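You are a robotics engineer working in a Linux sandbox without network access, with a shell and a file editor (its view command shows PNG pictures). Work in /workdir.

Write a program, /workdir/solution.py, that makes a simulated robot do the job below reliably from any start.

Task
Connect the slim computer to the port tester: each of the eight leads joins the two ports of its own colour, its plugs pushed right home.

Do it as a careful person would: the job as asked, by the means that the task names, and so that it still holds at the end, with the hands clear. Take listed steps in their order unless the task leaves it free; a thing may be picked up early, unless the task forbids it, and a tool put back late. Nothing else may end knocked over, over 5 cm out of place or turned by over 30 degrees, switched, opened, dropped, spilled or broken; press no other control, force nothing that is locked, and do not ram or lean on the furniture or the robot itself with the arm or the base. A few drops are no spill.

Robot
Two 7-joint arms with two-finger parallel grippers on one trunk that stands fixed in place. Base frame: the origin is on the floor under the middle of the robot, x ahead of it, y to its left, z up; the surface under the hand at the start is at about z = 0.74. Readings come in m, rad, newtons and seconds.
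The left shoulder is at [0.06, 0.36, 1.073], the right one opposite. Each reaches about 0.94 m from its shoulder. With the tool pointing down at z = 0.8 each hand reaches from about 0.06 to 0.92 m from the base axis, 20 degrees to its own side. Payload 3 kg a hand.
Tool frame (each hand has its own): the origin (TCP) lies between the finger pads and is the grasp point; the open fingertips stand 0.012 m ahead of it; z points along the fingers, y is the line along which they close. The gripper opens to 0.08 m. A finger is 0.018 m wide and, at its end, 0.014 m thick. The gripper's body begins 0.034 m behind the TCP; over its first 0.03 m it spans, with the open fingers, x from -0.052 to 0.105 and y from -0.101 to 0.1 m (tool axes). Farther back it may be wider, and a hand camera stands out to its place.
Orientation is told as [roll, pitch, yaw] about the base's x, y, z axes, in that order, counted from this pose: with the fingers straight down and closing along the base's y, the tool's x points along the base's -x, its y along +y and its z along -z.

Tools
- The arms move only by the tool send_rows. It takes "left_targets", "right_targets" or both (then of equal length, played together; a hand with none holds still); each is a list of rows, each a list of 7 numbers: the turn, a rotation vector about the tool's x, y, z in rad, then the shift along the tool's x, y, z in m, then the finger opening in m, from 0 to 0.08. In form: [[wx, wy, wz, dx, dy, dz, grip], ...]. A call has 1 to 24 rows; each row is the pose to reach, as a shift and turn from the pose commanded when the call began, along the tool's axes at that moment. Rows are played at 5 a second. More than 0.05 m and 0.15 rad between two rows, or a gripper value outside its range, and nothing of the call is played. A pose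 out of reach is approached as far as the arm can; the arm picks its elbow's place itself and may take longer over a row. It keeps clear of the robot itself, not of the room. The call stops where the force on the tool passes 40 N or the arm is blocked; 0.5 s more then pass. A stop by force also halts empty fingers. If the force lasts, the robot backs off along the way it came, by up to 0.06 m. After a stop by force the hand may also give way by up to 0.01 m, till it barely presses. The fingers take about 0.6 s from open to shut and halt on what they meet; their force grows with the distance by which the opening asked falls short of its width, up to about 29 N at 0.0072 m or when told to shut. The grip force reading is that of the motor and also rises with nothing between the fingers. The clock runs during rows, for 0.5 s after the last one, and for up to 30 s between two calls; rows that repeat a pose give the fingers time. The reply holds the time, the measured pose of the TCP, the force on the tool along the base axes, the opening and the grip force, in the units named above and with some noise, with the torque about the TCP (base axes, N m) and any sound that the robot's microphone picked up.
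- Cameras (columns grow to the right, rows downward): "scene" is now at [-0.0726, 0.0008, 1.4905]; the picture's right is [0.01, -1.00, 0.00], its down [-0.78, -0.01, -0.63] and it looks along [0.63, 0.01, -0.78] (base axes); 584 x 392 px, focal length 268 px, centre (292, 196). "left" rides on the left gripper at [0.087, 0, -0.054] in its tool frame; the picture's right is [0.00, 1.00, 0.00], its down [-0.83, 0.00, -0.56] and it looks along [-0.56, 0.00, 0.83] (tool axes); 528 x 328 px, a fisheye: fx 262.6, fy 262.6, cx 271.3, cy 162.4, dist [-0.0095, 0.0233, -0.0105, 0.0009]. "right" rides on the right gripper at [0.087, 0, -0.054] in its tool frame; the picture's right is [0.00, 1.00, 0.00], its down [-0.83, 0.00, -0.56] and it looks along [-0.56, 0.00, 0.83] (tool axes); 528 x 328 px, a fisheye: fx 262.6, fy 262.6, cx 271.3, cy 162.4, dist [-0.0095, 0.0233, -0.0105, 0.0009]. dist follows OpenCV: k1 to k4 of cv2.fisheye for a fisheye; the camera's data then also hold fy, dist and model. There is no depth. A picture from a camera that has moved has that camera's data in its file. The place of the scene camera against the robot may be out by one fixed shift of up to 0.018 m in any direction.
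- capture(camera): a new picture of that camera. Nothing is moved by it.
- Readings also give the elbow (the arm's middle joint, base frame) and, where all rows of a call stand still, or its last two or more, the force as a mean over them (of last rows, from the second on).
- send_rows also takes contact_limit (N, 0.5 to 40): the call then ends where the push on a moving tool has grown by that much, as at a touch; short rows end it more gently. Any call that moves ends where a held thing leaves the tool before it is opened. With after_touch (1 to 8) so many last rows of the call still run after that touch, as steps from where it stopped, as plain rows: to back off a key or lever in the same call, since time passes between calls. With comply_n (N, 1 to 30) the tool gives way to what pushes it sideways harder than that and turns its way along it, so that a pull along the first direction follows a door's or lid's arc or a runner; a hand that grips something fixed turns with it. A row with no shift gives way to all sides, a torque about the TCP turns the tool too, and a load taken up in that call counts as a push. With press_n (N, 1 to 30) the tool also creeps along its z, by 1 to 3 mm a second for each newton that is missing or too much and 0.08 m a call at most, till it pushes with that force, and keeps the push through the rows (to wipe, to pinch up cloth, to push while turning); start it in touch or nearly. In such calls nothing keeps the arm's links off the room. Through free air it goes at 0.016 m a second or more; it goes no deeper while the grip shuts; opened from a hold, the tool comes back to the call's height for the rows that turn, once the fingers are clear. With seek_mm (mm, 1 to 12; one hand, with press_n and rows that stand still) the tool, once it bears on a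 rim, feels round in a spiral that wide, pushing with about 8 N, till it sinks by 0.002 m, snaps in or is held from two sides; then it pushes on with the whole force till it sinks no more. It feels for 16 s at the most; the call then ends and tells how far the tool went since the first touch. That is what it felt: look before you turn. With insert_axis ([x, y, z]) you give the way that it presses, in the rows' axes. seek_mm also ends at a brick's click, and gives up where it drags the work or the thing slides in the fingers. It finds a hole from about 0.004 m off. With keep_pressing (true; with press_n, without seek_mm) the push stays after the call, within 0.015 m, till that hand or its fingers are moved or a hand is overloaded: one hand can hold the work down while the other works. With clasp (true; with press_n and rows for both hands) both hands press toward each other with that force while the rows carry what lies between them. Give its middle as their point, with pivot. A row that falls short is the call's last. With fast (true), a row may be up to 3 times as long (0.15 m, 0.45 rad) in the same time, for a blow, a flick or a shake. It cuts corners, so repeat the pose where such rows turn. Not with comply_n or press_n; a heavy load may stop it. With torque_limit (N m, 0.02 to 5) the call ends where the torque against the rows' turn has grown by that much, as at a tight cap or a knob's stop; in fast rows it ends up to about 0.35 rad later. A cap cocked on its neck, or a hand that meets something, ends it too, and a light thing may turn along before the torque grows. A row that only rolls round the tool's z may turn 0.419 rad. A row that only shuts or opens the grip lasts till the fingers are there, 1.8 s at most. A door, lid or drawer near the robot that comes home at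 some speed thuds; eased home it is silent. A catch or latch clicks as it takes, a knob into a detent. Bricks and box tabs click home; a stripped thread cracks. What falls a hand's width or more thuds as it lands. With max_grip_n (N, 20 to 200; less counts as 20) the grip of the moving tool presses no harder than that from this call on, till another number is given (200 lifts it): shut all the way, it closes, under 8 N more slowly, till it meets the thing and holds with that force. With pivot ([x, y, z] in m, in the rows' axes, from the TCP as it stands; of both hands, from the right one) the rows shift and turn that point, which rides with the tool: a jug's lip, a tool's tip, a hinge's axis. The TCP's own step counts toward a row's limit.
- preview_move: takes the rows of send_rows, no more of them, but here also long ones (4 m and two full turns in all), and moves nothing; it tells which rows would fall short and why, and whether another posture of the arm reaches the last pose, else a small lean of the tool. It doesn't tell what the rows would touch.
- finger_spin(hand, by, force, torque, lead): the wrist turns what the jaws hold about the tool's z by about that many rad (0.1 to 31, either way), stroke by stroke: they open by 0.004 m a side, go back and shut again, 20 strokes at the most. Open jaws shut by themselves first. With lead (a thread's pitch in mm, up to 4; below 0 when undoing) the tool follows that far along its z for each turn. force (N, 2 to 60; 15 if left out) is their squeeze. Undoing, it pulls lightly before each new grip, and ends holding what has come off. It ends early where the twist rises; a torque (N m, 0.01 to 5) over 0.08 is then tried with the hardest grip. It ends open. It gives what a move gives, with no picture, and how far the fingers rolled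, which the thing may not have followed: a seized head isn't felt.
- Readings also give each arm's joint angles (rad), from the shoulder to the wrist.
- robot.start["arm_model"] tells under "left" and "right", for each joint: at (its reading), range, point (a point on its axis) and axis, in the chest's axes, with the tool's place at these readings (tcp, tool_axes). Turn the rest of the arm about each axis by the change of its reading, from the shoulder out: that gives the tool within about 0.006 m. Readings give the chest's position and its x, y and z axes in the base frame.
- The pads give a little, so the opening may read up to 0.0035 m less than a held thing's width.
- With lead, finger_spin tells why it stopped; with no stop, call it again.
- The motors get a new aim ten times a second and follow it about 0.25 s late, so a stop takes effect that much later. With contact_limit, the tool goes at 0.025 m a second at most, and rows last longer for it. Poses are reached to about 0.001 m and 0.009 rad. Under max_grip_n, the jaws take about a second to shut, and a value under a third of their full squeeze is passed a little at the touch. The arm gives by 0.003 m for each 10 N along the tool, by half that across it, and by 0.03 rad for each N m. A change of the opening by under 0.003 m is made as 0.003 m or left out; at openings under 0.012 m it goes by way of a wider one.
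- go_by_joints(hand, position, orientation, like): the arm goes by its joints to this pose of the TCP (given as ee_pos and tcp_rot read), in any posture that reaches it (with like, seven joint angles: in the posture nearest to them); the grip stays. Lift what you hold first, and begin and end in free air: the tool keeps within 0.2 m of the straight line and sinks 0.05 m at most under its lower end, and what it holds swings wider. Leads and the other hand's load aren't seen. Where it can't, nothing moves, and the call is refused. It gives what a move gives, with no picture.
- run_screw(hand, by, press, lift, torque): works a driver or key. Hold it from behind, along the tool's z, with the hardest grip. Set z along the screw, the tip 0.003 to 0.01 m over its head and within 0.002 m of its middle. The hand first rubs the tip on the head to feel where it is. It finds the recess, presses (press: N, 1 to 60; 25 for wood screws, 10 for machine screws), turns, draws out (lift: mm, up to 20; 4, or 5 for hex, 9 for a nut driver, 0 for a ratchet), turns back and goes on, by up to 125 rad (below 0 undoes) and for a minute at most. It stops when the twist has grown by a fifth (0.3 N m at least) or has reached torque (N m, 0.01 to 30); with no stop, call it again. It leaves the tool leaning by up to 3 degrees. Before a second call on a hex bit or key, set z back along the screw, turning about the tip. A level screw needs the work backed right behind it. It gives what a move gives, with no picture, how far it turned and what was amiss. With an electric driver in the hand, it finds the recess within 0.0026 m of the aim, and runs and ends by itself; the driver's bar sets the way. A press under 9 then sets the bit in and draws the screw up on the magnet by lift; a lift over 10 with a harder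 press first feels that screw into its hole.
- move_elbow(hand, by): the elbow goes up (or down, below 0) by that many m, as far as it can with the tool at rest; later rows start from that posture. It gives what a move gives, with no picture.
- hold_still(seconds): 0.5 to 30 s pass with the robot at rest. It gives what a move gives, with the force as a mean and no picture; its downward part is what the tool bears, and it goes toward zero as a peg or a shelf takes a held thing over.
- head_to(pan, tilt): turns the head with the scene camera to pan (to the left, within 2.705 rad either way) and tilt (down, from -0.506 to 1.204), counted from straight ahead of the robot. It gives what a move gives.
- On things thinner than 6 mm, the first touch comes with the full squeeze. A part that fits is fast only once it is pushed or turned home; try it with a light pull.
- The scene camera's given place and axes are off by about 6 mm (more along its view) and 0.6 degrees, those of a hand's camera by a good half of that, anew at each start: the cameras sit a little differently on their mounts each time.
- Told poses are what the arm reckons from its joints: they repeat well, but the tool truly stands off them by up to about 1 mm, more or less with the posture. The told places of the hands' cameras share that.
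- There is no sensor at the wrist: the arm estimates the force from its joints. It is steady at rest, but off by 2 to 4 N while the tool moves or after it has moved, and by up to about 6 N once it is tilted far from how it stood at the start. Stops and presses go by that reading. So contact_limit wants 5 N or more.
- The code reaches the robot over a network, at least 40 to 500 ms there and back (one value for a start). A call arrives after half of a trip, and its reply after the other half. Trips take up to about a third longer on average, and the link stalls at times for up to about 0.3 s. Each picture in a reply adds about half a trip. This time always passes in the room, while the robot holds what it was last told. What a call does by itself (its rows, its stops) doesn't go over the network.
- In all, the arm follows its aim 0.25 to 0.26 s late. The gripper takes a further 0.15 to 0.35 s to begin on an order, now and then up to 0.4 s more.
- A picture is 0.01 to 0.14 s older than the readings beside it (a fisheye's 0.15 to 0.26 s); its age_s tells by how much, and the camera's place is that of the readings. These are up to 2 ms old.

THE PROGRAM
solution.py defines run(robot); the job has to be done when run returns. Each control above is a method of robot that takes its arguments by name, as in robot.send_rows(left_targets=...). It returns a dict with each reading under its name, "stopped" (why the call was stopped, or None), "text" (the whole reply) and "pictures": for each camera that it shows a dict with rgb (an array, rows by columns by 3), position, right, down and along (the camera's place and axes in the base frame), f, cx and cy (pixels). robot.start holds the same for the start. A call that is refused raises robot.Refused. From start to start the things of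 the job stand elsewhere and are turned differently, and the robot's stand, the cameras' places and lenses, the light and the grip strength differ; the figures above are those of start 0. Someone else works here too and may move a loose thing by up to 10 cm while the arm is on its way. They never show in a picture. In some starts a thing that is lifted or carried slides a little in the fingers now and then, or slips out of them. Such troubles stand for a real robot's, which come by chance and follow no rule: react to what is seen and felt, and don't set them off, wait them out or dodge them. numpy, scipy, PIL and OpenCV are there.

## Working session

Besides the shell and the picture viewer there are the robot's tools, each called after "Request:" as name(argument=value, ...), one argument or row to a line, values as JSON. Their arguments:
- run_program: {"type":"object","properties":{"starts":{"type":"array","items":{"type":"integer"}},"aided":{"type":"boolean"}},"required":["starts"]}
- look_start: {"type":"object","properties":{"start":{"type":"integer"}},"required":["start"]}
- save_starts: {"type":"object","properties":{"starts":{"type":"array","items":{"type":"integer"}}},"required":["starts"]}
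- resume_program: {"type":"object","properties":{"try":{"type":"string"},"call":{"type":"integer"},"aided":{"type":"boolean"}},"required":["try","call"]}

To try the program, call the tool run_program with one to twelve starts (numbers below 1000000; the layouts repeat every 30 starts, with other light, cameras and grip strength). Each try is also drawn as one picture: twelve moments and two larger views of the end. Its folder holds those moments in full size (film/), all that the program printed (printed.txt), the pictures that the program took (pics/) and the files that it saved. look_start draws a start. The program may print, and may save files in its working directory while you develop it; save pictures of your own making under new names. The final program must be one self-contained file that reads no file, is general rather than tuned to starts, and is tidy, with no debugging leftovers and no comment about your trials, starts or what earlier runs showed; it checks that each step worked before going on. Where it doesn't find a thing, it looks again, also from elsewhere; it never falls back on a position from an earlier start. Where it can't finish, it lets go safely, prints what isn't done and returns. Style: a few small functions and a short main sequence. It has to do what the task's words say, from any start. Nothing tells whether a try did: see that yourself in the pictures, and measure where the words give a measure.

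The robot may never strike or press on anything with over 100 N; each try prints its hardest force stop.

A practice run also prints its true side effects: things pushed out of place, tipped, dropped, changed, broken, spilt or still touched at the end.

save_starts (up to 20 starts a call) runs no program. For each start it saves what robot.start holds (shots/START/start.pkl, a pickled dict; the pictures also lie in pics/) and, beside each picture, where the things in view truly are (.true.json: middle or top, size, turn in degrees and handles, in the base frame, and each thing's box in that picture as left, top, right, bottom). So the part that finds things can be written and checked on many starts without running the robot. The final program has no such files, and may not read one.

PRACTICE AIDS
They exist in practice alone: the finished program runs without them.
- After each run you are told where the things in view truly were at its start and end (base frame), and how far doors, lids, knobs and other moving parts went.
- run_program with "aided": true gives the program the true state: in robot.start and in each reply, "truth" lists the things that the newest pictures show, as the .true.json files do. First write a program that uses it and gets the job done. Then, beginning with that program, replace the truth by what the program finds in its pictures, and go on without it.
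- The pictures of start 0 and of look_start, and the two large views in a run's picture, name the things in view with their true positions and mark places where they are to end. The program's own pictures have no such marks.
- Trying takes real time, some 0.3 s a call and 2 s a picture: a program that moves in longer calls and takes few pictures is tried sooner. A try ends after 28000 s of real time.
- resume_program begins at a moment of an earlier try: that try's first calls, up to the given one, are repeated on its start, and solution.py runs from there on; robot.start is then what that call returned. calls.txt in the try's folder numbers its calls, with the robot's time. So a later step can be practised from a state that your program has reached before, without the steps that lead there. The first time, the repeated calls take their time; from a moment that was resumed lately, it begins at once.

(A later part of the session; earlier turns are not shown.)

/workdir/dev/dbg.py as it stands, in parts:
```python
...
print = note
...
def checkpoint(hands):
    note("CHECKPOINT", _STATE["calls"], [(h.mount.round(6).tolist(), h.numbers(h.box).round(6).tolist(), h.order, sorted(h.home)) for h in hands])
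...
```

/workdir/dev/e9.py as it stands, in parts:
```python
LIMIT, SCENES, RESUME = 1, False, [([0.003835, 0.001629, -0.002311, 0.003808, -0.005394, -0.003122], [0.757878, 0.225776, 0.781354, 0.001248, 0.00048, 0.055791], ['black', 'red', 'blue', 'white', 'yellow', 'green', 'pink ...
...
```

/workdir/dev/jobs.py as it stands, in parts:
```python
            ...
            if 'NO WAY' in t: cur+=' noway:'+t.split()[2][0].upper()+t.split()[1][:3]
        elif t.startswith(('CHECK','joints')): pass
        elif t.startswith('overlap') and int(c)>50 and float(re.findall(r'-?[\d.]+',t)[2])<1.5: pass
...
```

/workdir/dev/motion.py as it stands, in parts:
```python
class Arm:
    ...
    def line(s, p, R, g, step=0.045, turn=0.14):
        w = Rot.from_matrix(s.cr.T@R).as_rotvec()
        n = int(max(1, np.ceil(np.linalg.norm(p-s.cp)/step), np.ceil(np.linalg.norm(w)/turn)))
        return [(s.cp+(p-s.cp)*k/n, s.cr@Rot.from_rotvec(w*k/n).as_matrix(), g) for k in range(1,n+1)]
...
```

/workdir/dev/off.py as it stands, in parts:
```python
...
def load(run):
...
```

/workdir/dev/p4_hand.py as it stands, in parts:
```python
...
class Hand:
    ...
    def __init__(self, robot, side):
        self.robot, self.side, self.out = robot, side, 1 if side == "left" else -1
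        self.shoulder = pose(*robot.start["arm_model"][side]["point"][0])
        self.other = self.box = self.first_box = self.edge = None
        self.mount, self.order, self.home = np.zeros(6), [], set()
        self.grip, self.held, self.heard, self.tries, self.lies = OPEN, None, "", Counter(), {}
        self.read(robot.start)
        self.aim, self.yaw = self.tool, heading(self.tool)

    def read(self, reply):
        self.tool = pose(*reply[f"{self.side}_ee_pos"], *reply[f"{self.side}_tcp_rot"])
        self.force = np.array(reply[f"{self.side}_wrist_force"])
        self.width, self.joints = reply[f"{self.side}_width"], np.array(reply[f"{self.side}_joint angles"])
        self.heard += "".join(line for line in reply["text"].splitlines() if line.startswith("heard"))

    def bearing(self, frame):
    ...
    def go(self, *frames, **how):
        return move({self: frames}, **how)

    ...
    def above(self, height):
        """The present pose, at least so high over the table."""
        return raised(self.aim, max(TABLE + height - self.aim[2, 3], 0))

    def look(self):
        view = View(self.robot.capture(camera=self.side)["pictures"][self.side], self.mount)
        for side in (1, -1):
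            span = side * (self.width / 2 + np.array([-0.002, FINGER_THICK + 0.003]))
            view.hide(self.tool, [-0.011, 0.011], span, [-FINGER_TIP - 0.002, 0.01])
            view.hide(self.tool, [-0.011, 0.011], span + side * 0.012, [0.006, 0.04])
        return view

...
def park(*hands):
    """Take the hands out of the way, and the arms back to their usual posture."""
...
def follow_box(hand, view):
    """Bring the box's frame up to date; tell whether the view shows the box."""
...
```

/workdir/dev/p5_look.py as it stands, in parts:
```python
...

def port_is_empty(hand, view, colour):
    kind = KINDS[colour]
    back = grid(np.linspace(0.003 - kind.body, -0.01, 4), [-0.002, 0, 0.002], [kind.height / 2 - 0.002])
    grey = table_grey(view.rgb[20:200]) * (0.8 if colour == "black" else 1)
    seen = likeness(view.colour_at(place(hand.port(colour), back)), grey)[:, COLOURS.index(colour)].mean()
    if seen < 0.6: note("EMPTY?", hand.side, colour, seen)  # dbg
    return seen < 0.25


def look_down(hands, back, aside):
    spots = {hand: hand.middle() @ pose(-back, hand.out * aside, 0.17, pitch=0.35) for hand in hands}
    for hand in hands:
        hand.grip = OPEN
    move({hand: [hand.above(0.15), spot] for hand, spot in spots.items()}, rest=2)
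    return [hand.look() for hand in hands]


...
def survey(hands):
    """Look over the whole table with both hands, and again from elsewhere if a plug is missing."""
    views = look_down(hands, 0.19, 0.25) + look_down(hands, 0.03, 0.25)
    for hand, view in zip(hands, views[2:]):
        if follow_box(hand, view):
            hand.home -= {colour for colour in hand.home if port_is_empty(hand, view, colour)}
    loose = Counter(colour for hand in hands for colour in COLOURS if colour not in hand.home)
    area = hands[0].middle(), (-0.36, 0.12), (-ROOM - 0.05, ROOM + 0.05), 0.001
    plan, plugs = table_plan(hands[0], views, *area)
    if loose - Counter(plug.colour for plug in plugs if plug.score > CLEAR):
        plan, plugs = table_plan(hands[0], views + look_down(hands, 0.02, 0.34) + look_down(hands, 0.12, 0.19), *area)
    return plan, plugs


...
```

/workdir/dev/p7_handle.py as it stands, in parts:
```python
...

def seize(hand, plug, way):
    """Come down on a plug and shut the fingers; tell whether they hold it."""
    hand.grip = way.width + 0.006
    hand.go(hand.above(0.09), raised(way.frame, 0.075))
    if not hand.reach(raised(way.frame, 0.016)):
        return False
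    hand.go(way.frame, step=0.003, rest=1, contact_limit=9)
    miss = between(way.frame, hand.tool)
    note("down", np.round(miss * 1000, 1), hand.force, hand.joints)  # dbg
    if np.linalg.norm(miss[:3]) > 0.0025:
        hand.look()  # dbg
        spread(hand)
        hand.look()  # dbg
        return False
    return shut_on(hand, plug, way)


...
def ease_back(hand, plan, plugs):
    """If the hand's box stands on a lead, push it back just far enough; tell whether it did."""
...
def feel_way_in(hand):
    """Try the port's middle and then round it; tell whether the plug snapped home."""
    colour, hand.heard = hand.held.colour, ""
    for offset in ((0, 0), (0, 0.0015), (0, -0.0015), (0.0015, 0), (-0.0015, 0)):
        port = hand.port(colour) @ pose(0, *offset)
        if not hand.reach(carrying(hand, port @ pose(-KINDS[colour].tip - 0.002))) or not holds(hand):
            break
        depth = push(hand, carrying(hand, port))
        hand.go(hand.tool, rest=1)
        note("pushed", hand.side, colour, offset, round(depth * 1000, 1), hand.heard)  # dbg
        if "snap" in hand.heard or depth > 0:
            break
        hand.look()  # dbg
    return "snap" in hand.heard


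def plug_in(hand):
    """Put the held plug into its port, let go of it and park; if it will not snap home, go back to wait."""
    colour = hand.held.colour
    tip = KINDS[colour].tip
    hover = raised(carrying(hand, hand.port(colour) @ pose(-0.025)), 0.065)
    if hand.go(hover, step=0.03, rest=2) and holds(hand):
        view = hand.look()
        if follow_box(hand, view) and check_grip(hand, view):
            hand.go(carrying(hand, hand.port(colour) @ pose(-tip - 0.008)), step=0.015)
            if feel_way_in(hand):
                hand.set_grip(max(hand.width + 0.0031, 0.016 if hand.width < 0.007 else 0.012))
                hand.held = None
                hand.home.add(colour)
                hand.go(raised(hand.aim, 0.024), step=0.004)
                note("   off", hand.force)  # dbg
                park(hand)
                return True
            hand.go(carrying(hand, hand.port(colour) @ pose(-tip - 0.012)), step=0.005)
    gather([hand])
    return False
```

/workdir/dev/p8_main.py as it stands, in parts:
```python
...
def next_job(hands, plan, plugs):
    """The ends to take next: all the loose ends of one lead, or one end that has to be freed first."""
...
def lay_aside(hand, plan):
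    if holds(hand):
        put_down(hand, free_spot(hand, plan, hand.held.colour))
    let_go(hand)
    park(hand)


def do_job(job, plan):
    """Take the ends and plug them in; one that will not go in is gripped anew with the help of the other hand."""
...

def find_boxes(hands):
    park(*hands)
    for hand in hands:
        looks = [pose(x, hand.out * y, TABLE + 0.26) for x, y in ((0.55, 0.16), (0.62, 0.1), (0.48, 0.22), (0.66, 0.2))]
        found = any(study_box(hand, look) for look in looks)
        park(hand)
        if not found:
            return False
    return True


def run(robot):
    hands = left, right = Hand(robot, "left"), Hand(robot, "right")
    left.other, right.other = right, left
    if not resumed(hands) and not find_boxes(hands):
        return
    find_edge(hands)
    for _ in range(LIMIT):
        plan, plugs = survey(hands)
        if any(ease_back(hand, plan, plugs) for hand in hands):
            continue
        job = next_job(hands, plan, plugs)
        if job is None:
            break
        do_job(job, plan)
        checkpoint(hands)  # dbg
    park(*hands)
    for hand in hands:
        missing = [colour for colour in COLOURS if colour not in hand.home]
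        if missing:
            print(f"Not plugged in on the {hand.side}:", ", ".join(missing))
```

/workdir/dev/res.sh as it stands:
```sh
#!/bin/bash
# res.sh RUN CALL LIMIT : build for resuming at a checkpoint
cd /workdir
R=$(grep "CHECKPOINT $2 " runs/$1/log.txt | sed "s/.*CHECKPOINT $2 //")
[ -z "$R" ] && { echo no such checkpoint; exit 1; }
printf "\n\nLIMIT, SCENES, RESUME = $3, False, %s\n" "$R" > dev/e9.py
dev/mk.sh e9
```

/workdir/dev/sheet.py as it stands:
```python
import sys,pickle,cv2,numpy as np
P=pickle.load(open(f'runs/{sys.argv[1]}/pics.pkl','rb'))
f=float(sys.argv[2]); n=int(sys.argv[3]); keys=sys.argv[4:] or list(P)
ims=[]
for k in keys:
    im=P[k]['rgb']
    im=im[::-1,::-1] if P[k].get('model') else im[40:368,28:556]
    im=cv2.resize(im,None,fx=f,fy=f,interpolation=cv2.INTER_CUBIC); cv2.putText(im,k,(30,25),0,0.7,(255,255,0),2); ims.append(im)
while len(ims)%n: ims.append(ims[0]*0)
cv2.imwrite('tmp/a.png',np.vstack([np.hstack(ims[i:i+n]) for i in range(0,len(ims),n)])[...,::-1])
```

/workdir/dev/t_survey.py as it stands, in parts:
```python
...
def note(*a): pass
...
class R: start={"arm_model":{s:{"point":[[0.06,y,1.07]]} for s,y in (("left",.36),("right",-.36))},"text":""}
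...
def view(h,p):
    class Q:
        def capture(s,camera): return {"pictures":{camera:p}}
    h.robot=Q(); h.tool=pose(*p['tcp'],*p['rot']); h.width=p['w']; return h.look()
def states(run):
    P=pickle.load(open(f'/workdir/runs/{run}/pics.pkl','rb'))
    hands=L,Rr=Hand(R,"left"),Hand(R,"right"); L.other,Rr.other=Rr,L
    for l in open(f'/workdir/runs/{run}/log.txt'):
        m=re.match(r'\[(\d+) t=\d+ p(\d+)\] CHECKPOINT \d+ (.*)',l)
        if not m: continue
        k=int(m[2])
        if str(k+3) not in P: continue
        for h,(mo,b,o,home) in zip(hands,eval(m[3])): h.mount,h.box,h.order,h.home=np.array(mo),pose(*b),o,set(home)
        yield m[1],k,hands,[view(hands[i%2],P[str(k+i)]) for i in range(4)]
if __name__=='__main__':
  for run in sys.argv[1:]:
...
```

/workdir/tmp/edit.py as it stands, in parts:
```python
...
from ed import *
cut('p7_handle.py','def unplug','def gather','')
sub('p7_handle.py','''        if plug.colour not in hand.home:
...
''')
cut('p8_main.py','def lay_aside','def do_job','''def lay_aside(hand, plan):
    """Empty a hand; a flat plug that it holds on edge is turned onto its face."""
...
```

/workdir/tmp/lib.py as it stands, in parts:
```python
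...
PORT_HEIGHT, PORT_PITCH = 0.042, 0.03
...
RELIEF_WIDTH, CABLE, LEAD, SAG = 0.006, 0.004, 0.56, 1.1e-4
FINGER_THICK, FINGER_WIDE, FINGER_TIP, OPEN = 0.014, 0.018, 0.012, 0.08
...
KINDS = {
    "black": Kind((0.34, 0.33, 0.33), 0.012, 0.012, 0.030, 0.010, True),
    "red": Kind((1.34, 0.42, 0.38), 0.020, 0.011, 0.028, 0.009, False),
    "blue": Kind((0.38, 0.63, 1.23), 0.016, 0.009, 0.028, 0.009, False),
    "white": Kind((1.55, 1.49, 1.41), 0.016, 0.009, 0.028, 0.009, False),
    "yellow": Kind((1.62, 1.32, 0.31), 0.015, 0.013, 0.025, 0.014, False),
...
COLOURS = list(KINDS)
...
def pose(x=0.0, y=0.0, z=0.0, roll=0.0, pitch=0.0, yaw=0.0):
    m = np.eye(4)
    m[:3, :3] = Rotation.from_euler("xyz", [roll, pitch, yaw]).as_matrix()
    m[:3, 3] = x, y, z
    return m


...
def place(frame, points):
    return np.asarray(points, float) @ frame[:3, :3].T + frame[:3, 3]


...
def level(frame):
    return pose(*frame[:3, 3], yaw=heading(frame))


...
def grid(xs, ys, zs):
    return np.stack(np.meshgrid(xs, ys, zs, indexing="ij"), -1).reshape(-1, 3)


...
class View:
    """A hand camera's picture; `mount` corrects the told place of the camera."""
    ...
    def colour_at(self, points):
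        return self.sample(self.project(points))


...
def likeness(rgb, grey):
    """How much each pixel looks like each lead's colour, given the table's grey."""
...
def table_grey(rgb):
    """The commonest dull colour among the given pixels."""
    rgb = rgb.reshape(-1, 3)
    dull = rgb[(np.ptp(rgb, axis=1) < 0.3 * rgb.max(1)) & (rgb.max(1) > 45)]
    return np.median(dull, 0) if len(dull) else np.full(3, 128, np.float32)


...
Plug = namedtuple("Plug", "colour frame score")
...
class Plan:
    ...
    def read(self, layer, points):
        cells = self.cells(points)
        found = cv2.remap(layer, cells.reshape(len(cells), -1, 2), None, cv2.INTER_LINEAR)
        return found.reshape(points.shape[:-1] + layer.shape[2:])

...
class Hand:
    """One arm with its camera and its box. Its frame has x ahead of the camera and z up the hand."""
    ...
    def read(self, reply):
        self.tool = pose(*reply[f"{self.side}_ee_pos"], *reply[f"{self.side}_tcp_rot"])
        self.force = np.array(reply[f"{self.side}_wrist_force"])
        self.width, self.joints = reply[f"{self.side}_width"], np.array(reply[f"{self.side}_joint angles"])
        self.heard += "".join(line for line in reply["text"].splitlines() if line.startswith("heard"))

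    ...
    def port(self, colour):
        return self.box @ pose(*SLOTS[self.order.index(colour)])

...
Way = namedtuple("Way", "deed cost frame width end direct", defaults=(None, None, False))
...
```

View /workdir/tmp/a.png

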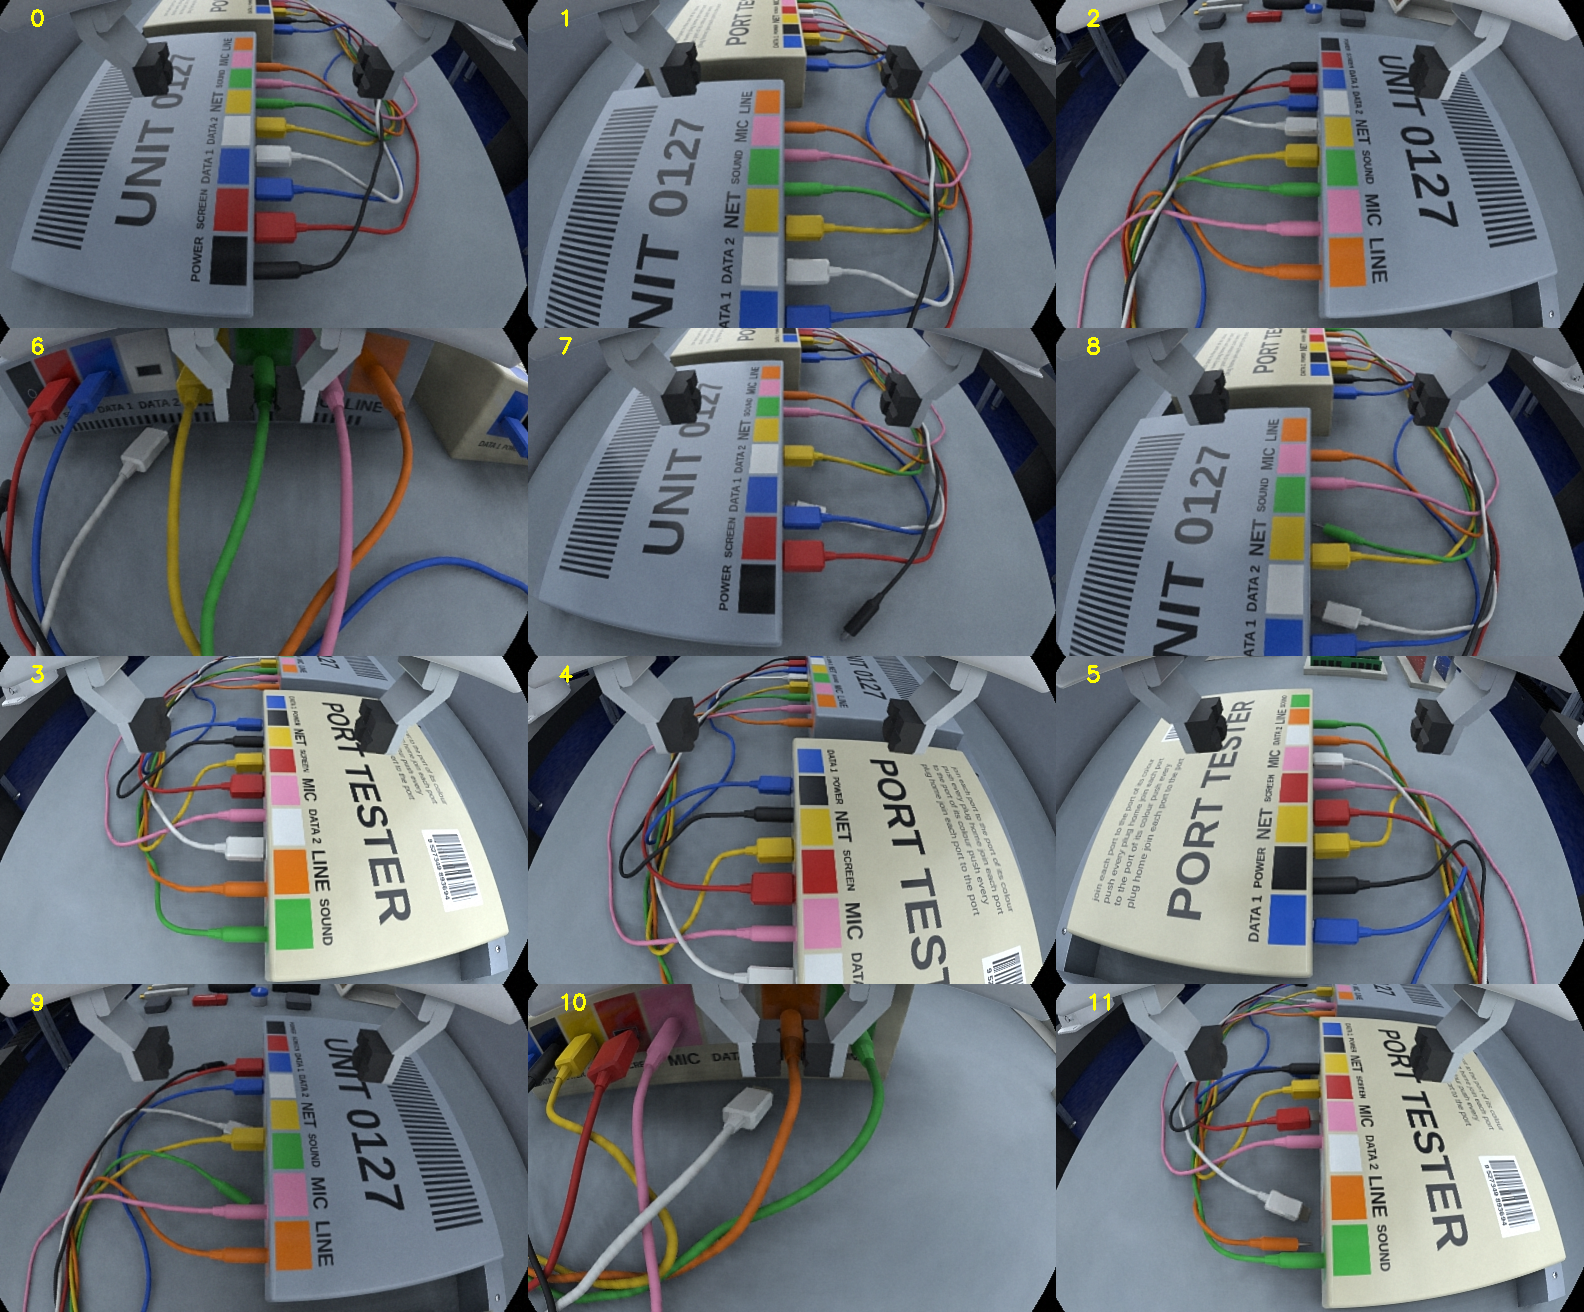

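```bash
cd /workdir; cat > dev/t_gap.py <<'EOF'
import sys,re
sys.argv=sys.argv[:1]+sys.argv[1:]
run=sys.argv[1]; keys=sys.argv[2:]
exec(open('/workdir/dev/t_survey.py').read().split("if __name__")[0])
P=pickle.load(open(f'/workdir/runs/{run}/pics.pkl','rb'))
hands=L,Rr=Hand(R,"left"),Hand(R,"right"); L.other,Rr.other=Rr,L
l=[l for l in open(f'/workdir/runs/{run}/log.txt') if 'CHECKPOINT' in l][-1]
for h,(mo,b,o,home) in zip(hands,eval(re.sub(r'.*CHECKPOINT \d+ ','',l))): h.mount,h.box,h.order,h.home=np.array(mo),pose(*b),o,set(home)
for k in keys:
    p=P[k]; h=L if p['side']=='left' else Rr; v=view(h,p)
    grey=table_grey(v.colour_at(place(h.box,grid(np.linspace(-0.1,-0.01,10),np.linspace(-.13,.13,20),[-PORT_HEIGHT]))))
    out=[]
    for c in h.order:
        kd=KINDS[c]
        f=lambda xs: likeness(v.colour_at(place(h.port(c),grid(xs,np.linspace(-1,1,5)*(kd.width/2-0.002),[0]))),grey)[:,COLOURS.index(c)].mean()
        out.append(f"{c[:3]} {f([-.0055,-.0045,-.0035]):.2f}/{f([-.02,-.017,-.014]):.2f}")
    print(k,p['side'],grey,*out)
EOF
python3 dev/t_gap.py 035_start98 0 2 3 5 7 9 11 13
```

```text
Traceback (most recent call last):
  File "/workdir/dev/t_gap.py", line 5, in <module>
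    P=pickle.load(open(f'/workdir/runs/{run}/pics.pkl','rb'))
                  ~~~~^^^^^^^^^^^^^^^^^^^^^^^^^^^^^^^^^^^^^^
FileNotFoundError: [Errno 2] No such file or directory: '/workdir/runs/<function run at 0x7f34dac579c0>/pics.pkl'
```

```bash
cd /workdir; sed -i 's/^run=sys.argv\[1\]; keys/RUN=sys.argv[1]; keys/; s/{run}/{RUN}/g' dev/t_gap.py; python3 dev/t_gap.py 035_start98 0 2 3 5 7 9 11 13
```

```text
0 left [ 87.892  96.714 105.582] bla 1.00/0.97 red 1.00/1.00 blu 1.00/1.00 whi 0.93/0.96 yel 0.96/0.98 gre 1.00/1.00 pin 1.00/1.00 ora 1.00/1.00
2 left [ 90.866  98.922 107.273] bla 1.00/0.98 red 0.99/1.00 blu 1.00/1.00 whi 0.64/0.87 yel 0.98/1.00 gre 1.00/1.00 pin 1.00/1.00 ora 1.00/1.00
3 right [109.705 120.161 131.07 ] blu 0.96/0.97 bla 1.00/1.00 yel 0.95/0.96 red 1.00/1.00 pin 1.00/1.00 whi 1.00/1.00 ora 1.00/1.00 gre 1.00/1.00
5 right [106.931 116.345 127.961] blu 1.00/1.00 bla 1.00/0.99 yel 0.95/0.97 red 1.00/1.00 pin 1.00/1.00 whi 0.74/0.82 ora 1.00/1.00 gre 1.00/1.00
7 left [ 91.474 100.061 108.549] bla 0.00/0.00 red 1.00/1.00 blu 1.00/1.00 whi 0.00/0.00 yel 0.96/0.98 gre 0.00/0.00 pin 1.00/1.00 ora 1.00/1.00
9 left [79.055 86.602 94.447] bla 0.00/0.00 red 0.99/1.00 blu 1.00/1.00 whi 0.00/0.00 yel 1.00/1.00 gre 0.00/0.00 pin 1.00/1.00 ora 1.00/1.00
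11 right [101.074 110.902 120.409] blu 0.00/0.00 bla 1.00/1.00 yel 0.94/1.00 red 0.00/0.86 pin 1.00/1.00 whi 0.00/0.00 ora 0.00/0.01 gre 1.00/1.00
13 right [101.321 111.892 122.313] blu 0.00/0.66 bla 1.00/0.97 yel 0.96/0.98 red 0.00/1.00 pin 1.00/1.00 whi 0.00/0.00 ora 0.00/0.00 gre 1.00/1.00
```

```bash
cd /workdir; cat > tmp/e1.py <<'EOF'
import sys; sys.path.insert(0,'/workdir/dev'); from ed import *
sub('p4_hand.py', 'self.tries, self.lies = OPEN, None, "", Counter(), {}', 'self.tries, self.lies = OPEN, None, set(), Counter(), {}',
'''        self.heard += "".join(line for line in reply["text"].splitlines() if line.startswith("heard"))
''', '''        self.listen(reply)

    def listen(self, reply):
        """A plug snaps as it goes home and pops as it comes out."""
        sounds = "".join(line for line in reply["text"].splitlines() if line.startswith("heard"))
        self.heard.update(sound for sound in ("snap", "pop") if sound in sounds)
''',
'''        view = View(self.robot.capture(camera=self.side)["pictures"][self.side], self.mount)
''', '''        reply = self.robot.capture(camera=self.side)
        self.listen(reply)
        view = View(reply["pictures"][self.side], self.mount)
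''')
cut('p5_look.py', 'def port_is_empty', '\n\n\ndef look_down', '''def body_shows(view, port, colour, back):
    """Whether a plug's body is seen so far out from its port."""
    body = grid(np.array([-0.001, 0, 0.001]) - back, np.linspace(-1, 1, 5) * (KINDS[colour].width / 2 - 0.002), [0])
    table = grid(np.linspace(-0.1, -0.01, 10), np.linspace(-0.1, 0.1, 20), [-PORT_HEIGHT])
    like = likeness(view.colour_at(place(port, body)), table_grey(view.colour_at(place(port, table))))
    note("   shows", colour, back, round(float(like[:, COLOURS.index(colour)].mean()), 2))  # dbg
    return like[:, COLOURS.index(colour)].mean() > 0.3''')
sub('p5_look.py', '''        if follow_box(hand, view):
            hand.home -= {colour for colour in hand.home if port_is_empty(hand, view, colour)}
''', '''        follow_box(hand, view)
''')
sub('p7_handle.py', '''    colour, hand.heard = hand.held.colour, ""
''', '''    colour = hand.held.colour
    hand.heard.discard("snap")
''', '''def seize(hand, plug, way):''', '''def seize(hand, plug, way, play=0.006):''', 'hand.grip = way.width + 0.006', 'hand.grip = way.width + play')
sub('p8_main.py', '''def find_boxes(hands):''', '''def take_out(hand, colour, plan):
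    """Draw a plug that hangs half out of its port right out, and lay it on the table."""
    plug = Plug(colour, hand.port(colour) @ pose(-0.008, 0, -0.005), 0)
    relief = plug.frame @ pose(-KINDS[colour].body - FINGER_WIDE / 2 - 0.003, 0, 0.005)
    if seize(hand, plug, Way("move", 0, relief, RELIEF_WIDTH), play=0.016):
        hand.go(hand.aim @ pose(-0.015), hand.aim @ pose(-0.03, 0, 0.04), step=0.005)
    lay_aside(hand, plan)


def inspect(hand, plan):
    """Look down on the hand's row of ports; tell whether all its plugs are still right home."""
    park(hand.other)
    hand.grip = OPEN
    hand.go(hand.above(0.17), level(hand.box) @ pose(-0.004, hand.out * 0.05, 0.11, yaw=-hand.out * np.pi / 2), rest=2)
    view = hand.look()
    loose = {colour for colour in hand.home if not body_shows(view, hand.port(colour), colour, 0.0045)}
    hand.home -= loose
    for colour in loose:
        if body_shows(view, hand.port(colour), colour, 0.02):
            take_out(hand, colour, plan)
    hand.heard.clear()
    return not loose


def advance(hands):
    """Look, and do one step of the job; tell whether there may be more to do."""
    plan, plugs = survey(hands)
    if any(ease_back(hand, plan, plugs) for hand in hands):
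        return True
    job = next_job(hands, plan, plugs)
    if job is None:
        return not all([inspect(hand, plan) for hand in hands])
    do_job(job, plan)
    if any("pop" in hand.heard for hand in hands):
        for hand in hands:
            inspect(hand, plan)
    checkpoint(hands)  # dbg
    return True


def find_boxes(hands):''')
cut('p8_main.py', '    for _ in range(LIMIT):', '    park(*hands)\n    for hand in hands:\n        missing', '''    for _ in range(LIMIT):
        if not advance(hands):
            break
''')
EOF
python3 tmp/e1.py; sed -i "s/elif t.startswith(('CHECK','joints')): pass/elif t.startswith(('CHECK','joints')) or t.startswith('shows') and float(t.split()[3])>.8: pass/" dev/jobs.py; dev/res.sh 035_start98 170 25
```

```text
(no output)
```

Request:
resume_program(
  try="035_start98",
  call=872,
)

```text
start 98: the program ran to its end; ended at 2966 s after 674 calls; force stops 3, the hardest at 48 N; side effects: none; picture: runs/036_start98/film.png
truly, at the start (base frame, m): black test lead middle [0.496, 0.045, 0.744]; black test plug middle [0.493, 0.346, 0.746], turned 6.0 degrees; black test plug middle [0.487, -0.254, 0.746], turned -175.0 degrees; red test lead middle [0.562, 0.148, 0.742]; red test plug middle [0.538, 0.449, 0.745], turned 5.0 degrees; red test plug middle [0.586, -0.154, 0.745], turned -175.0 degrees; blue test lead middle [0.666, 0.108, 0.742]; blue test plug middle [0.678, 0.411, 0.744], turned -2.0 degrees; blue test plug middle [0.654, -0.194, 0.744], turned 178.0 degrees; white test lead middle [0.498, 0.123, 0.743]; white test plug middle [0.48, 0.421, 0.744], turned -3.0 degrees; white test plug middle [0.509, -0.177, 0.744], turned 175.0 degrees; yellow test lead middle [0.694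, -0.041, 0.743]; yellow test plug middle [0.727, 0.259, 0.746], turned -12.0 degrees; yellow test plug middle [0.664, -0.343, 0.746], turned 174.0 degrees; green test lead middle [0.701, 0.174, 0.743]
truly, at the end (base frame, m): black test lead middle [0.606, 0.101, 0.771]; black test plug middle [0.694, 0.278, 0.782], turned -68.0 degrees; black test plug middle [0.734, -0.008, 0.782], turned -86.0 degrees; red test lead middle [0.574, 0.208, 0.759]; red test plug middle [0.633, 0.44, 0.746], turned -2.0 degrees; red test plug middle [0.567, 0.052, 0.745], turned -174.0 degrees; blue test lead middle [0.582, 0.151, 0.771]; blue test plug middle [0.713, 0.223, 0.782], turned -73.0 degrees; blue test plug middle [0.515, 0.126, 0.747], turned -94.0 degrees; white test lead middle [0.5, 0.078, 0.726]; white test plug middle [0.398, 0.121, 0.551], turned -178.0 degrees; white test plug middle [0.644, -0.092, 0.748], turned 49.0 degrees; yellow test lead middle [0.627, 0.081, 0.776]; yellow test plug middle [0.586, 0.16, 0.754], turned -167.0 degrees; yellow test plug middle [0.742, -0.037, 0.782], turned -88.0 degrees; green test lead middle [0.622, 0.01, 0.758]
```

```bash
cd /workdir; python3 dev/jobs.py 036_start98 | cut -c1-420; ls runs/036_start98 | grep "^s" | tr '\n' ' '
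```

```text
== 036_start98
   3 table edge [0.4373 0.0727 0.74 0. 0. 0.] 479.78223
   9 overlap left [-92.3 -46.9 -0.5 10.]
   9 overlap right [-10.3 -80.5 0.5 10.]
   12 shows green 0.0045 0.0
   12 shows white 0.0045 0.0
   12 shows black 0.0045 0.0
   12 shows green 0.02 0.0
   12 shows black 0.02 0.0
   12 shows white 0.02 0.0
   15 shows orange 0.0045 0.0
   15 shows red 0.0045 0.0
   15 shows white 0.0045 0.0
   15 shows blue 0.0045 0.0
   15 shows white 0.02 0.0
   15 shows blue 0.02 0.0
   15 shows red 0.02 0.8
 dn1.3 r0.0 w0.0
   26 shows orange 0.02 0.0
   38 overlap left [-94.3 34.6 -0.6 35.9]
   38 overlap right [-37.6 -80.5 0.4 10.]
 noway:Lwhi noway:Rwhi noway:Lgre noway:Rora
39 p17 Lbla tug 4.97: <stopped in row 8 (left hand): the force on the tool changed by as much> tug 0.003 noway:Lgre noway:Rora
63 p27 Rred tug 5.59: tug 0.003 noway:Lgre
88 p37 Rora tug 5.59: tug 0.0044 <stopped in row 6 (right hand): the force on the tool changed by as muc> noway:Lgre
111 p47 Rora tug 8.0: <stopped in row 7 (right hand): the force on the tool changed by as muc> tug 0.003 noway:Lgre
134 p57 Rora tug 8.18: tug 0.0025 noway:Lgre
157 p67 Lbla insert 1.25: fit0.74 insert(1.21 b41) r5.7 w5.7 e-0.5/0.023 OK0.6 noway:Lgre
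198 p78 Rora tug 6.21: tug 0.003 <stopped in row 8 (right hand): the force on the tool changed by as muc> <pop>
   212 shows pink 0.0045 0.0
   212 shows orange 0.0045 0.0
   212 shows red 0.0045 0.0
   212 shows yellow 0.0045 0.0
   212 shows blue 0.0045 0.0
   212 shows black 0.0045 0.0
   212 shows pink 0.02 0.0
   212 shows orange 0.02 0.0
   212 shows red 0.02 0.0
   212 shows yellow 0.02 0.0
   212 shows blue 0.02 0.0
   212 shows black 0.02 0.14
 BOXl128[-21.7, -40.1, -0.2, 253.0]
228 p90 Lyel move 1.43: NOWAY
248 p100 Lgre rake 4.3: fit0.58 up[0.4, 2.9] NOWAY
268 p110 Lyel move 3.18: NOWAY
288 p120 Lgre rake 5.1: fit0.59 rake <stopped in row 2 (left hand): the force on the tool passed its limit a>
312 p130 Lgre tug 5.13: tug 0.0032 <stopped in row 8 (left hand): the force on the tool changed by as much>
334 p140 Lyel move 3.98: NOWAY
354 p150 Lgre rake 5.4: fit0.58 up[-0.1, 4.1] rake <stopped in row 5 (left hand): the force on the tool passed its limit a>
377 p160 Lgre rake 6.2: fit0.53 rake <stopped in row 2 (left hand): the force on the tool passed its limit a>
401 p170 Lgre tug 5.94: <stopped in row 8 (left hand): the force on the tool changed by as much> tug 0.0032 <pop>
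430 p182 Lpin insert 2.8: <left hand out of reach, approached as far as the arm can: row 1 (row 1> fit0.37 NOWAY <left hand out of reach, approached as far as the arm can: row 3 (row 3>
451 p192 Lbla move 2.66: fit0.74 up[0.2, 9.2] move(2.65 b1) w12.0 <pop> <stopped in row 4 (left hand): the force on the tool changed by as much> put
487 p204 Lbla insert 0.8: fit0.73 up[0.1, 2.6] insert(1.47 b25) w10.8 e-0.7/0.025 OK0.9
528 p215 Lgre insert 0.83: fit0.8 up[0.1, 6.0] insert(1.8 b20) w8.5 e-1.8/0.041 ~ OK3.3 BOXl133[1.6, -0.4, 0.0, 5.0]
581 p226 Lred move 1.2: fit0.91 move(1.2 b23) w19.1 put noway:Lwhi noway:Rwhi
609 p236 Lred move 2.0: fit0.91 move(2.0 b23) w19.1 put noway:Lwhi
638 p246 Rora move 2.77: fit0.82 move(2.26 b25) <stopped in row 4 (right hand): the force on the tool changed by as muc> dn15.6
666 p258 Lblu move 2.52: fit0.16 up[4.1, 3.3] NOWAY
   674 Not plugged in on the left: red, blue, white, yellow, pink, orange
   674 Not plugged in on the right: red, blue, white, orange
s006.jpg s013.jpg s017.jpg s023.jpg s027.jpg s033.jpg s037.jpg s043.jpg s047.jpg s053.jpg s057.jpg s063.jpg s067.jpg s074.jpg s078.jpg s086.jpg s090.jpg s096.jpg s100.jpg s106.jpg s110.jpg s116.jpg s120.jpg s126.jpg s130.jpg s136.jpg s140.jpg s146.jpg s150.jpg s156.jpg s160.jpg s166.jpg s170.jpg s178.jpg s182.jpg s188.jpg s192.jpg s200.jpg s204.jpg s211.jpg s215.jpg s222.jpg s226.jpg s232.jpg s236.jpg s242.jpg s246.jpg s254.jpg s258.jpg solution.py 
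```

```bash
cd /workdir; cat dev/plans.py; grep -n -E "tug |JOB|stopped|pop" runs/036_start98/log.txt | cut -c1-330 | head -30; python3 dev/plans.py 036_start98 sh 0.8 2 017 027 037 047 057 067 078 090
```

```text
import sys,cv2,numpy as np,glob
d=f'runs/{sys.argv[1]}'; kind=sys.argv[2]; f=float(sys.argv[3]); n=int(sys.argv[4]); keys=sys.argv[5:]
half = kind.endswith('h'); kind=kind[0]
fs=[f'{d}/{kind}{int(k):03d}.jpg' for k in keys] or sorted(glob.glob(f'{d}/{kind}[0-9]*.jpg'))
ims=[]
for p in fs:
    im=cv2.imread(p)
    if half: im=im[:,:im.shape[1]//2]
    im=cv2.resize(im,None,fx=f,fy=f,interpolation=cv2.INTER_AREA if f<1 else cv2.INTER_CUBIC); cv2.putText(im,p.split('/')[-1][:-4],(5,20),0,.6,(0,255,255),2); ims.append(im)
h=max(i.shape[0] for i in ims); w=max(i.shape[1] for i in ims)
ims=[cv2.copyMakeBorder(i,0,h-i.shape[0],0,w-i.shape[1],0) for i in ims]
while len(ims)%n: ims.append(ims[0]*0)
cv2.imwrite('tmp/a.png',np.vstack([np.hstack(ims[i:i+n]) for i in range(0,len(ims),n)]))
36:[38 t=1703 p17]   end black left 1.48 [-0.055  0.276  0.86 ] tug 4.97
37:[38 t=1703 p17]   end red right 1.29 [-0.011 -0.178 -0.423] tug 5.52
38:[38 t=1703 p17]   end blue right 1.13 [-0.023 -0.04   1.34 ] tug 5.36
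43:[39 t=1710 p17] JOB left black tug 4.97
44:[41 t=1717 p17]    reply: stopped in row 8 (left hand): the force on the tool changed by as much as was asked; the commanded pose now lies on the row's line, as far along as the tool got
45:[42 t=1720 p17] tug 0.003 [-0.3 -0.7  5.3 -0.  -5.  -5.7] [0.6269 0.259  0.753  0.     0.     1.0427] [0.4768 0.0728 0.765  0.     0.     0.8864]
52:[62 t=1758 p27]   end red right 1.28 [-0.014 -0.18  -0.453] tug 5.59
53:[62 t=1758 p27]   end blue right 1.14 [-0.024 -0.04   1.34 ] tug 5.36
55:[62 t=1758 p27]   end white right 0.9 [-0.008 -0.213  0.   ] tug 3.34
58:[63 t=1764 p27] JOB right red tug 5.59
59:[66 t=1774 p27] tug 0.003 [-0.2  3.2  6.  10.   2.  -4.7] [ 0.6155 -0.0308  0.753   0.      0.     -0.9273] [ 0.4768  0.1728  0.765   0.      0.     -0.8098]
69:[87 t=1816 p37]   end white right 0.96 [-0.005 -0.212  0.   ] tug 3.25
71:[87 t=1816 p37]   end orange right 1.46 [-0.011 -0.24   0.09 ] tug 5.59
72:[88 t=1822 p37] JOB right orange tug 5.59
73:[91 t=1834 p37] tug 0.0044 [ 1.8  2.4  3.9  7.  -4.   1.3] [ 0.6212 -0.0737  0.753   0.      0.     -1.1723] [ 0.4768  0.1728  0.765   0.      0.     -0.9006]
74:[93 t=1836 p38]    reply: stopped in row 6 (right hand): the force on the tool changed by as much as was asked; the commanded pose now lies on the row's line, as far along as the tool got
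84:[109 t=1863 p47]   end white right 1.02 [-0.01  -0.212 -0.143] tug 3.24
86:[109 t=1863 p47]   end orange right 1.43 [-0.011 -0.241  0.06 ] tug 8.0
87:[111 t=1871 p47] JOB right orange tug 8.0
88:[113 t=1878 p47]    reply: stopped in row 7 (right hand): the force on the tool changed by as much as was asked; the commanded pose now lies on the row's line, as far along as the tool got
89:[114 t=1880 p47] tug 0.003 [-2.2 -2.3  3.6 -9.  11.   3.3] [ 0.6068  0.0204  0.753   0.      0.     -0.9273] [ 0.6168  0.113   0.765   0.      0.     -1.1393]
99:[133 t=1914 p57]   end white right 1.06 [-0.011 -0.211 -0.513] tug 3.34
101:[133 t=1914 p57]   end orange right 1.5 [-0.049 -0.203 -0.393] tug 8.18
102:[134 t=1921 p57] JOB right orange tug 8.18
103:[137 t=1930 p57] tug 0.0025 [ 1.9  1.8  3.3  0.   1.  -1.6] [ 0.6377  0.0713  0.753   0.      0.     -0.8224] [ 0.6168  0.1129  0.765   0.      0.     -1.2141]
113:[156 t=1963 p67]   end white right 0.87 [-0.014 -0.2   -0.453] tug 3.36
116:[157 t=1970 p67] JOB left black insert 1.25
146:[197 t=2036 p78]   end white right 0.91 [-0.014 -0.191 -0.223] tug 5.28
148:[197 t=2036 p78]   end orange right 1.08 [-0.066 -0.182 -0.713] tug 6.21
149:[198 t=2042 p78] JOB right orange tug 6.21
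```

View /workdir/tmp/a.png

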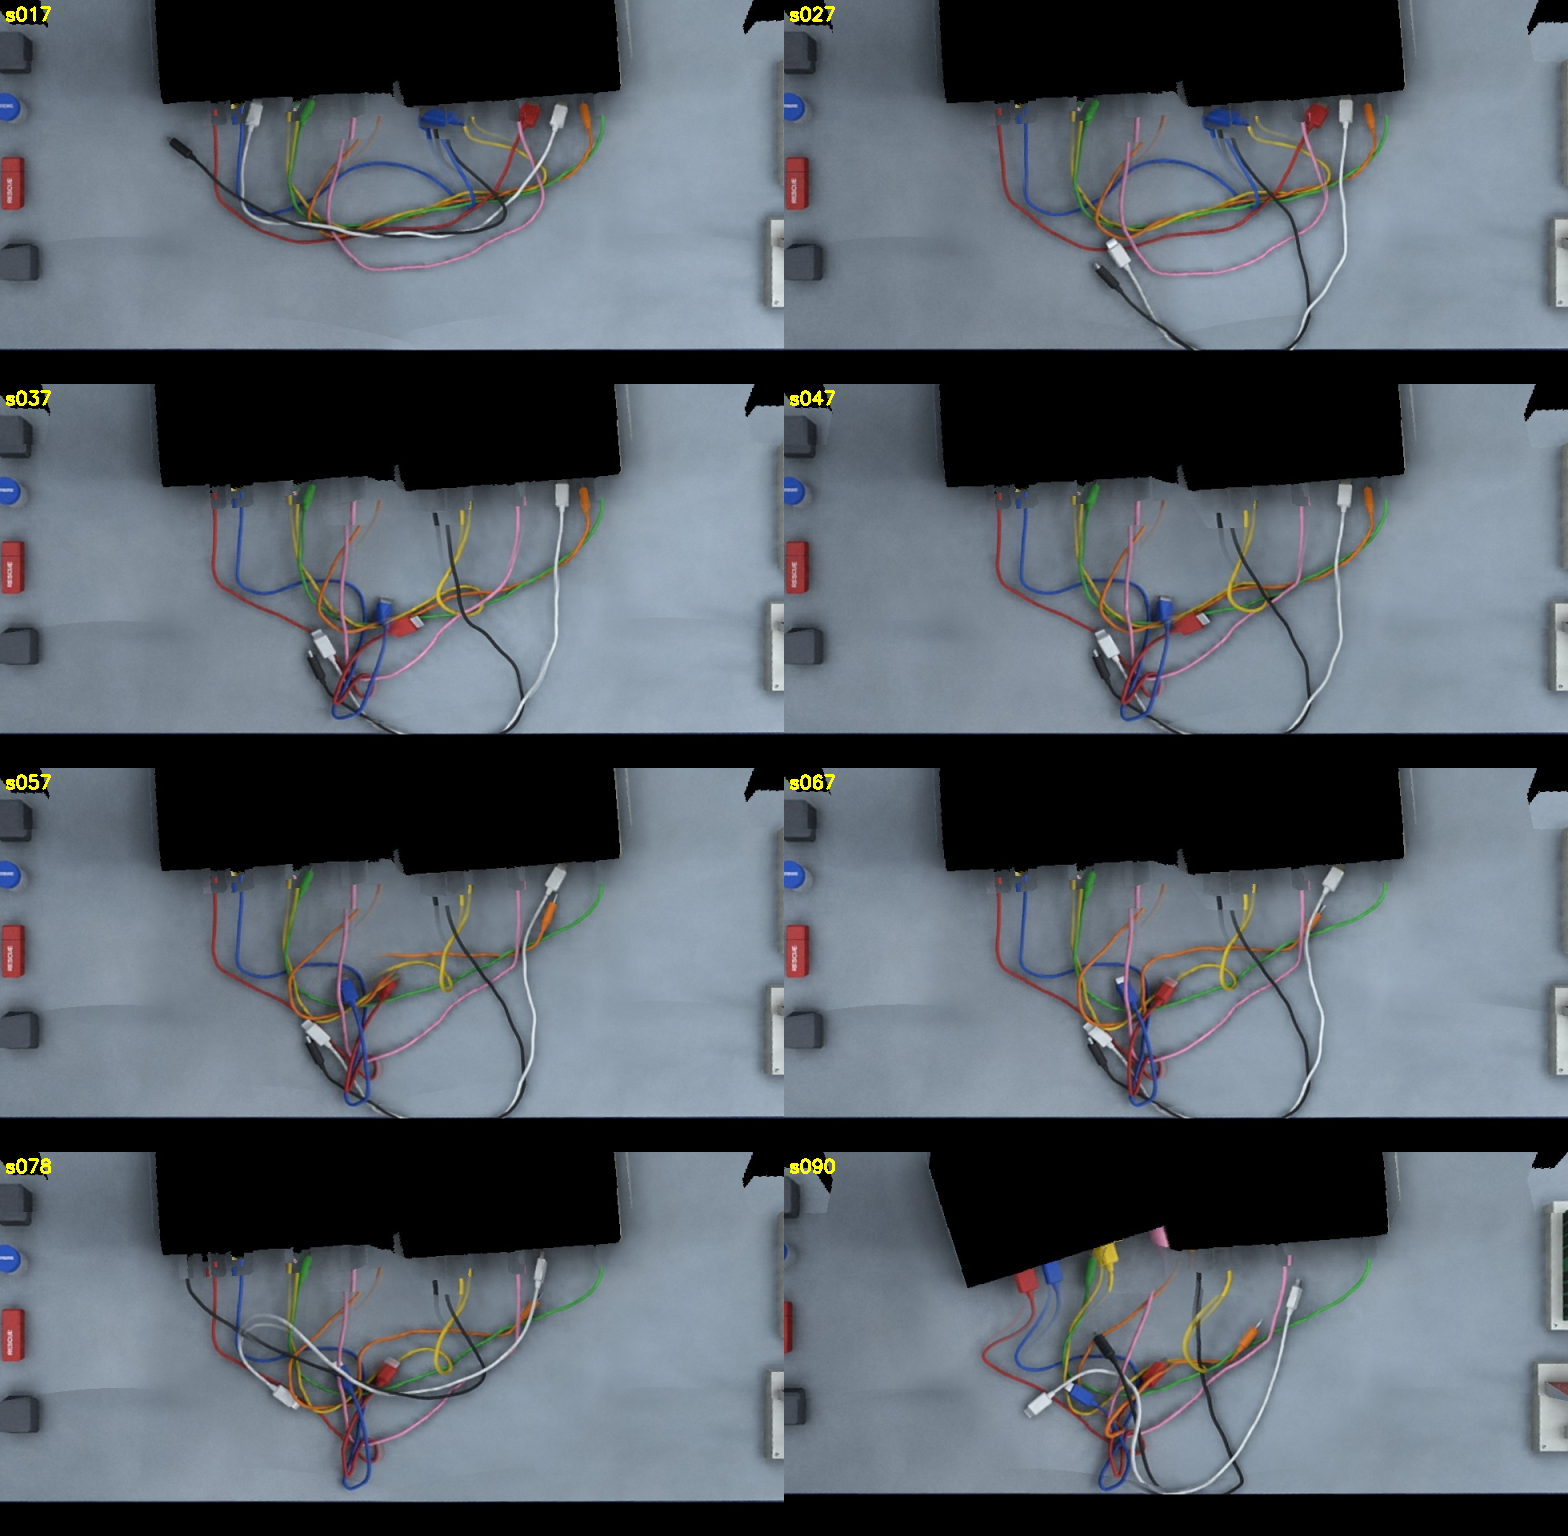

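```bash
cd /workdir; sed -n 149,160p runs/036_start98/log.txt | cut -c1-250; sed -n 1070,1086p runs/036_start98/calls.txt | cut -c1-200;  python3 dev/sheet.py 036_start98 1 3 78 79 80 17 18 27 28 37 38
```

```text
[198 t=2042 p78] JOB right orange tug 6.21
[201 t=2051 p78] tug 0.003 [-1.  -2.  -0.3 -2.   2.   1.8] [ 0.6362  0.0966  0.753   0.      0.     -0.9828] [ 0.4768  0.173   0.765   0.      0.     -0.9208]
[204 t=2060 p79]    reply: stopped in row 8 (right hand): the force on the tool changed by as much as was asked; the commanded pose now lies on the row's line, as far along as the tool got
[208 t=2069 p80]    reply: heard: pop
[212 t=2076 p81]    shows pink 0.0045 0.0
[212 t=2076 p81]    shows orange 0.0045 0.0
[212 t=2076 p81]    shows red 0.0045 0.0
[212 t=2076 p81]    shows yellow 0.0045 0.0
[212 t=2076 p81]    shows blue 0.0045 0.0
[212 t=2076 p81]    shows black 0.0045 0.0
[212 t=2076 p81]    shows pink 0.02 0.0
[212 t=2076 p81]    shows orange 0.02 0.0
1070 2042.0 s send_rows
1071 2046.3 s send_rows
1072 2048.9 s send_rows
1073 2051.0 s send_rows
1074 2051.4 s capture
1075 2056.9 s send_rows
1076 2059.5 s send_rows
1077 2059.9 s capture
1078 2062.2 s send_rows
1079 2063.7 s send_rows
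1080 2068.8 s send_rows
1081 2071.2 s go_by_joints
1082 2072.5 s send_rows
1083 2076.3 s send_rows
1084 2076.7 s capture
1085 2080.5 s send_rows
1086 2085.3 s send_rows
```

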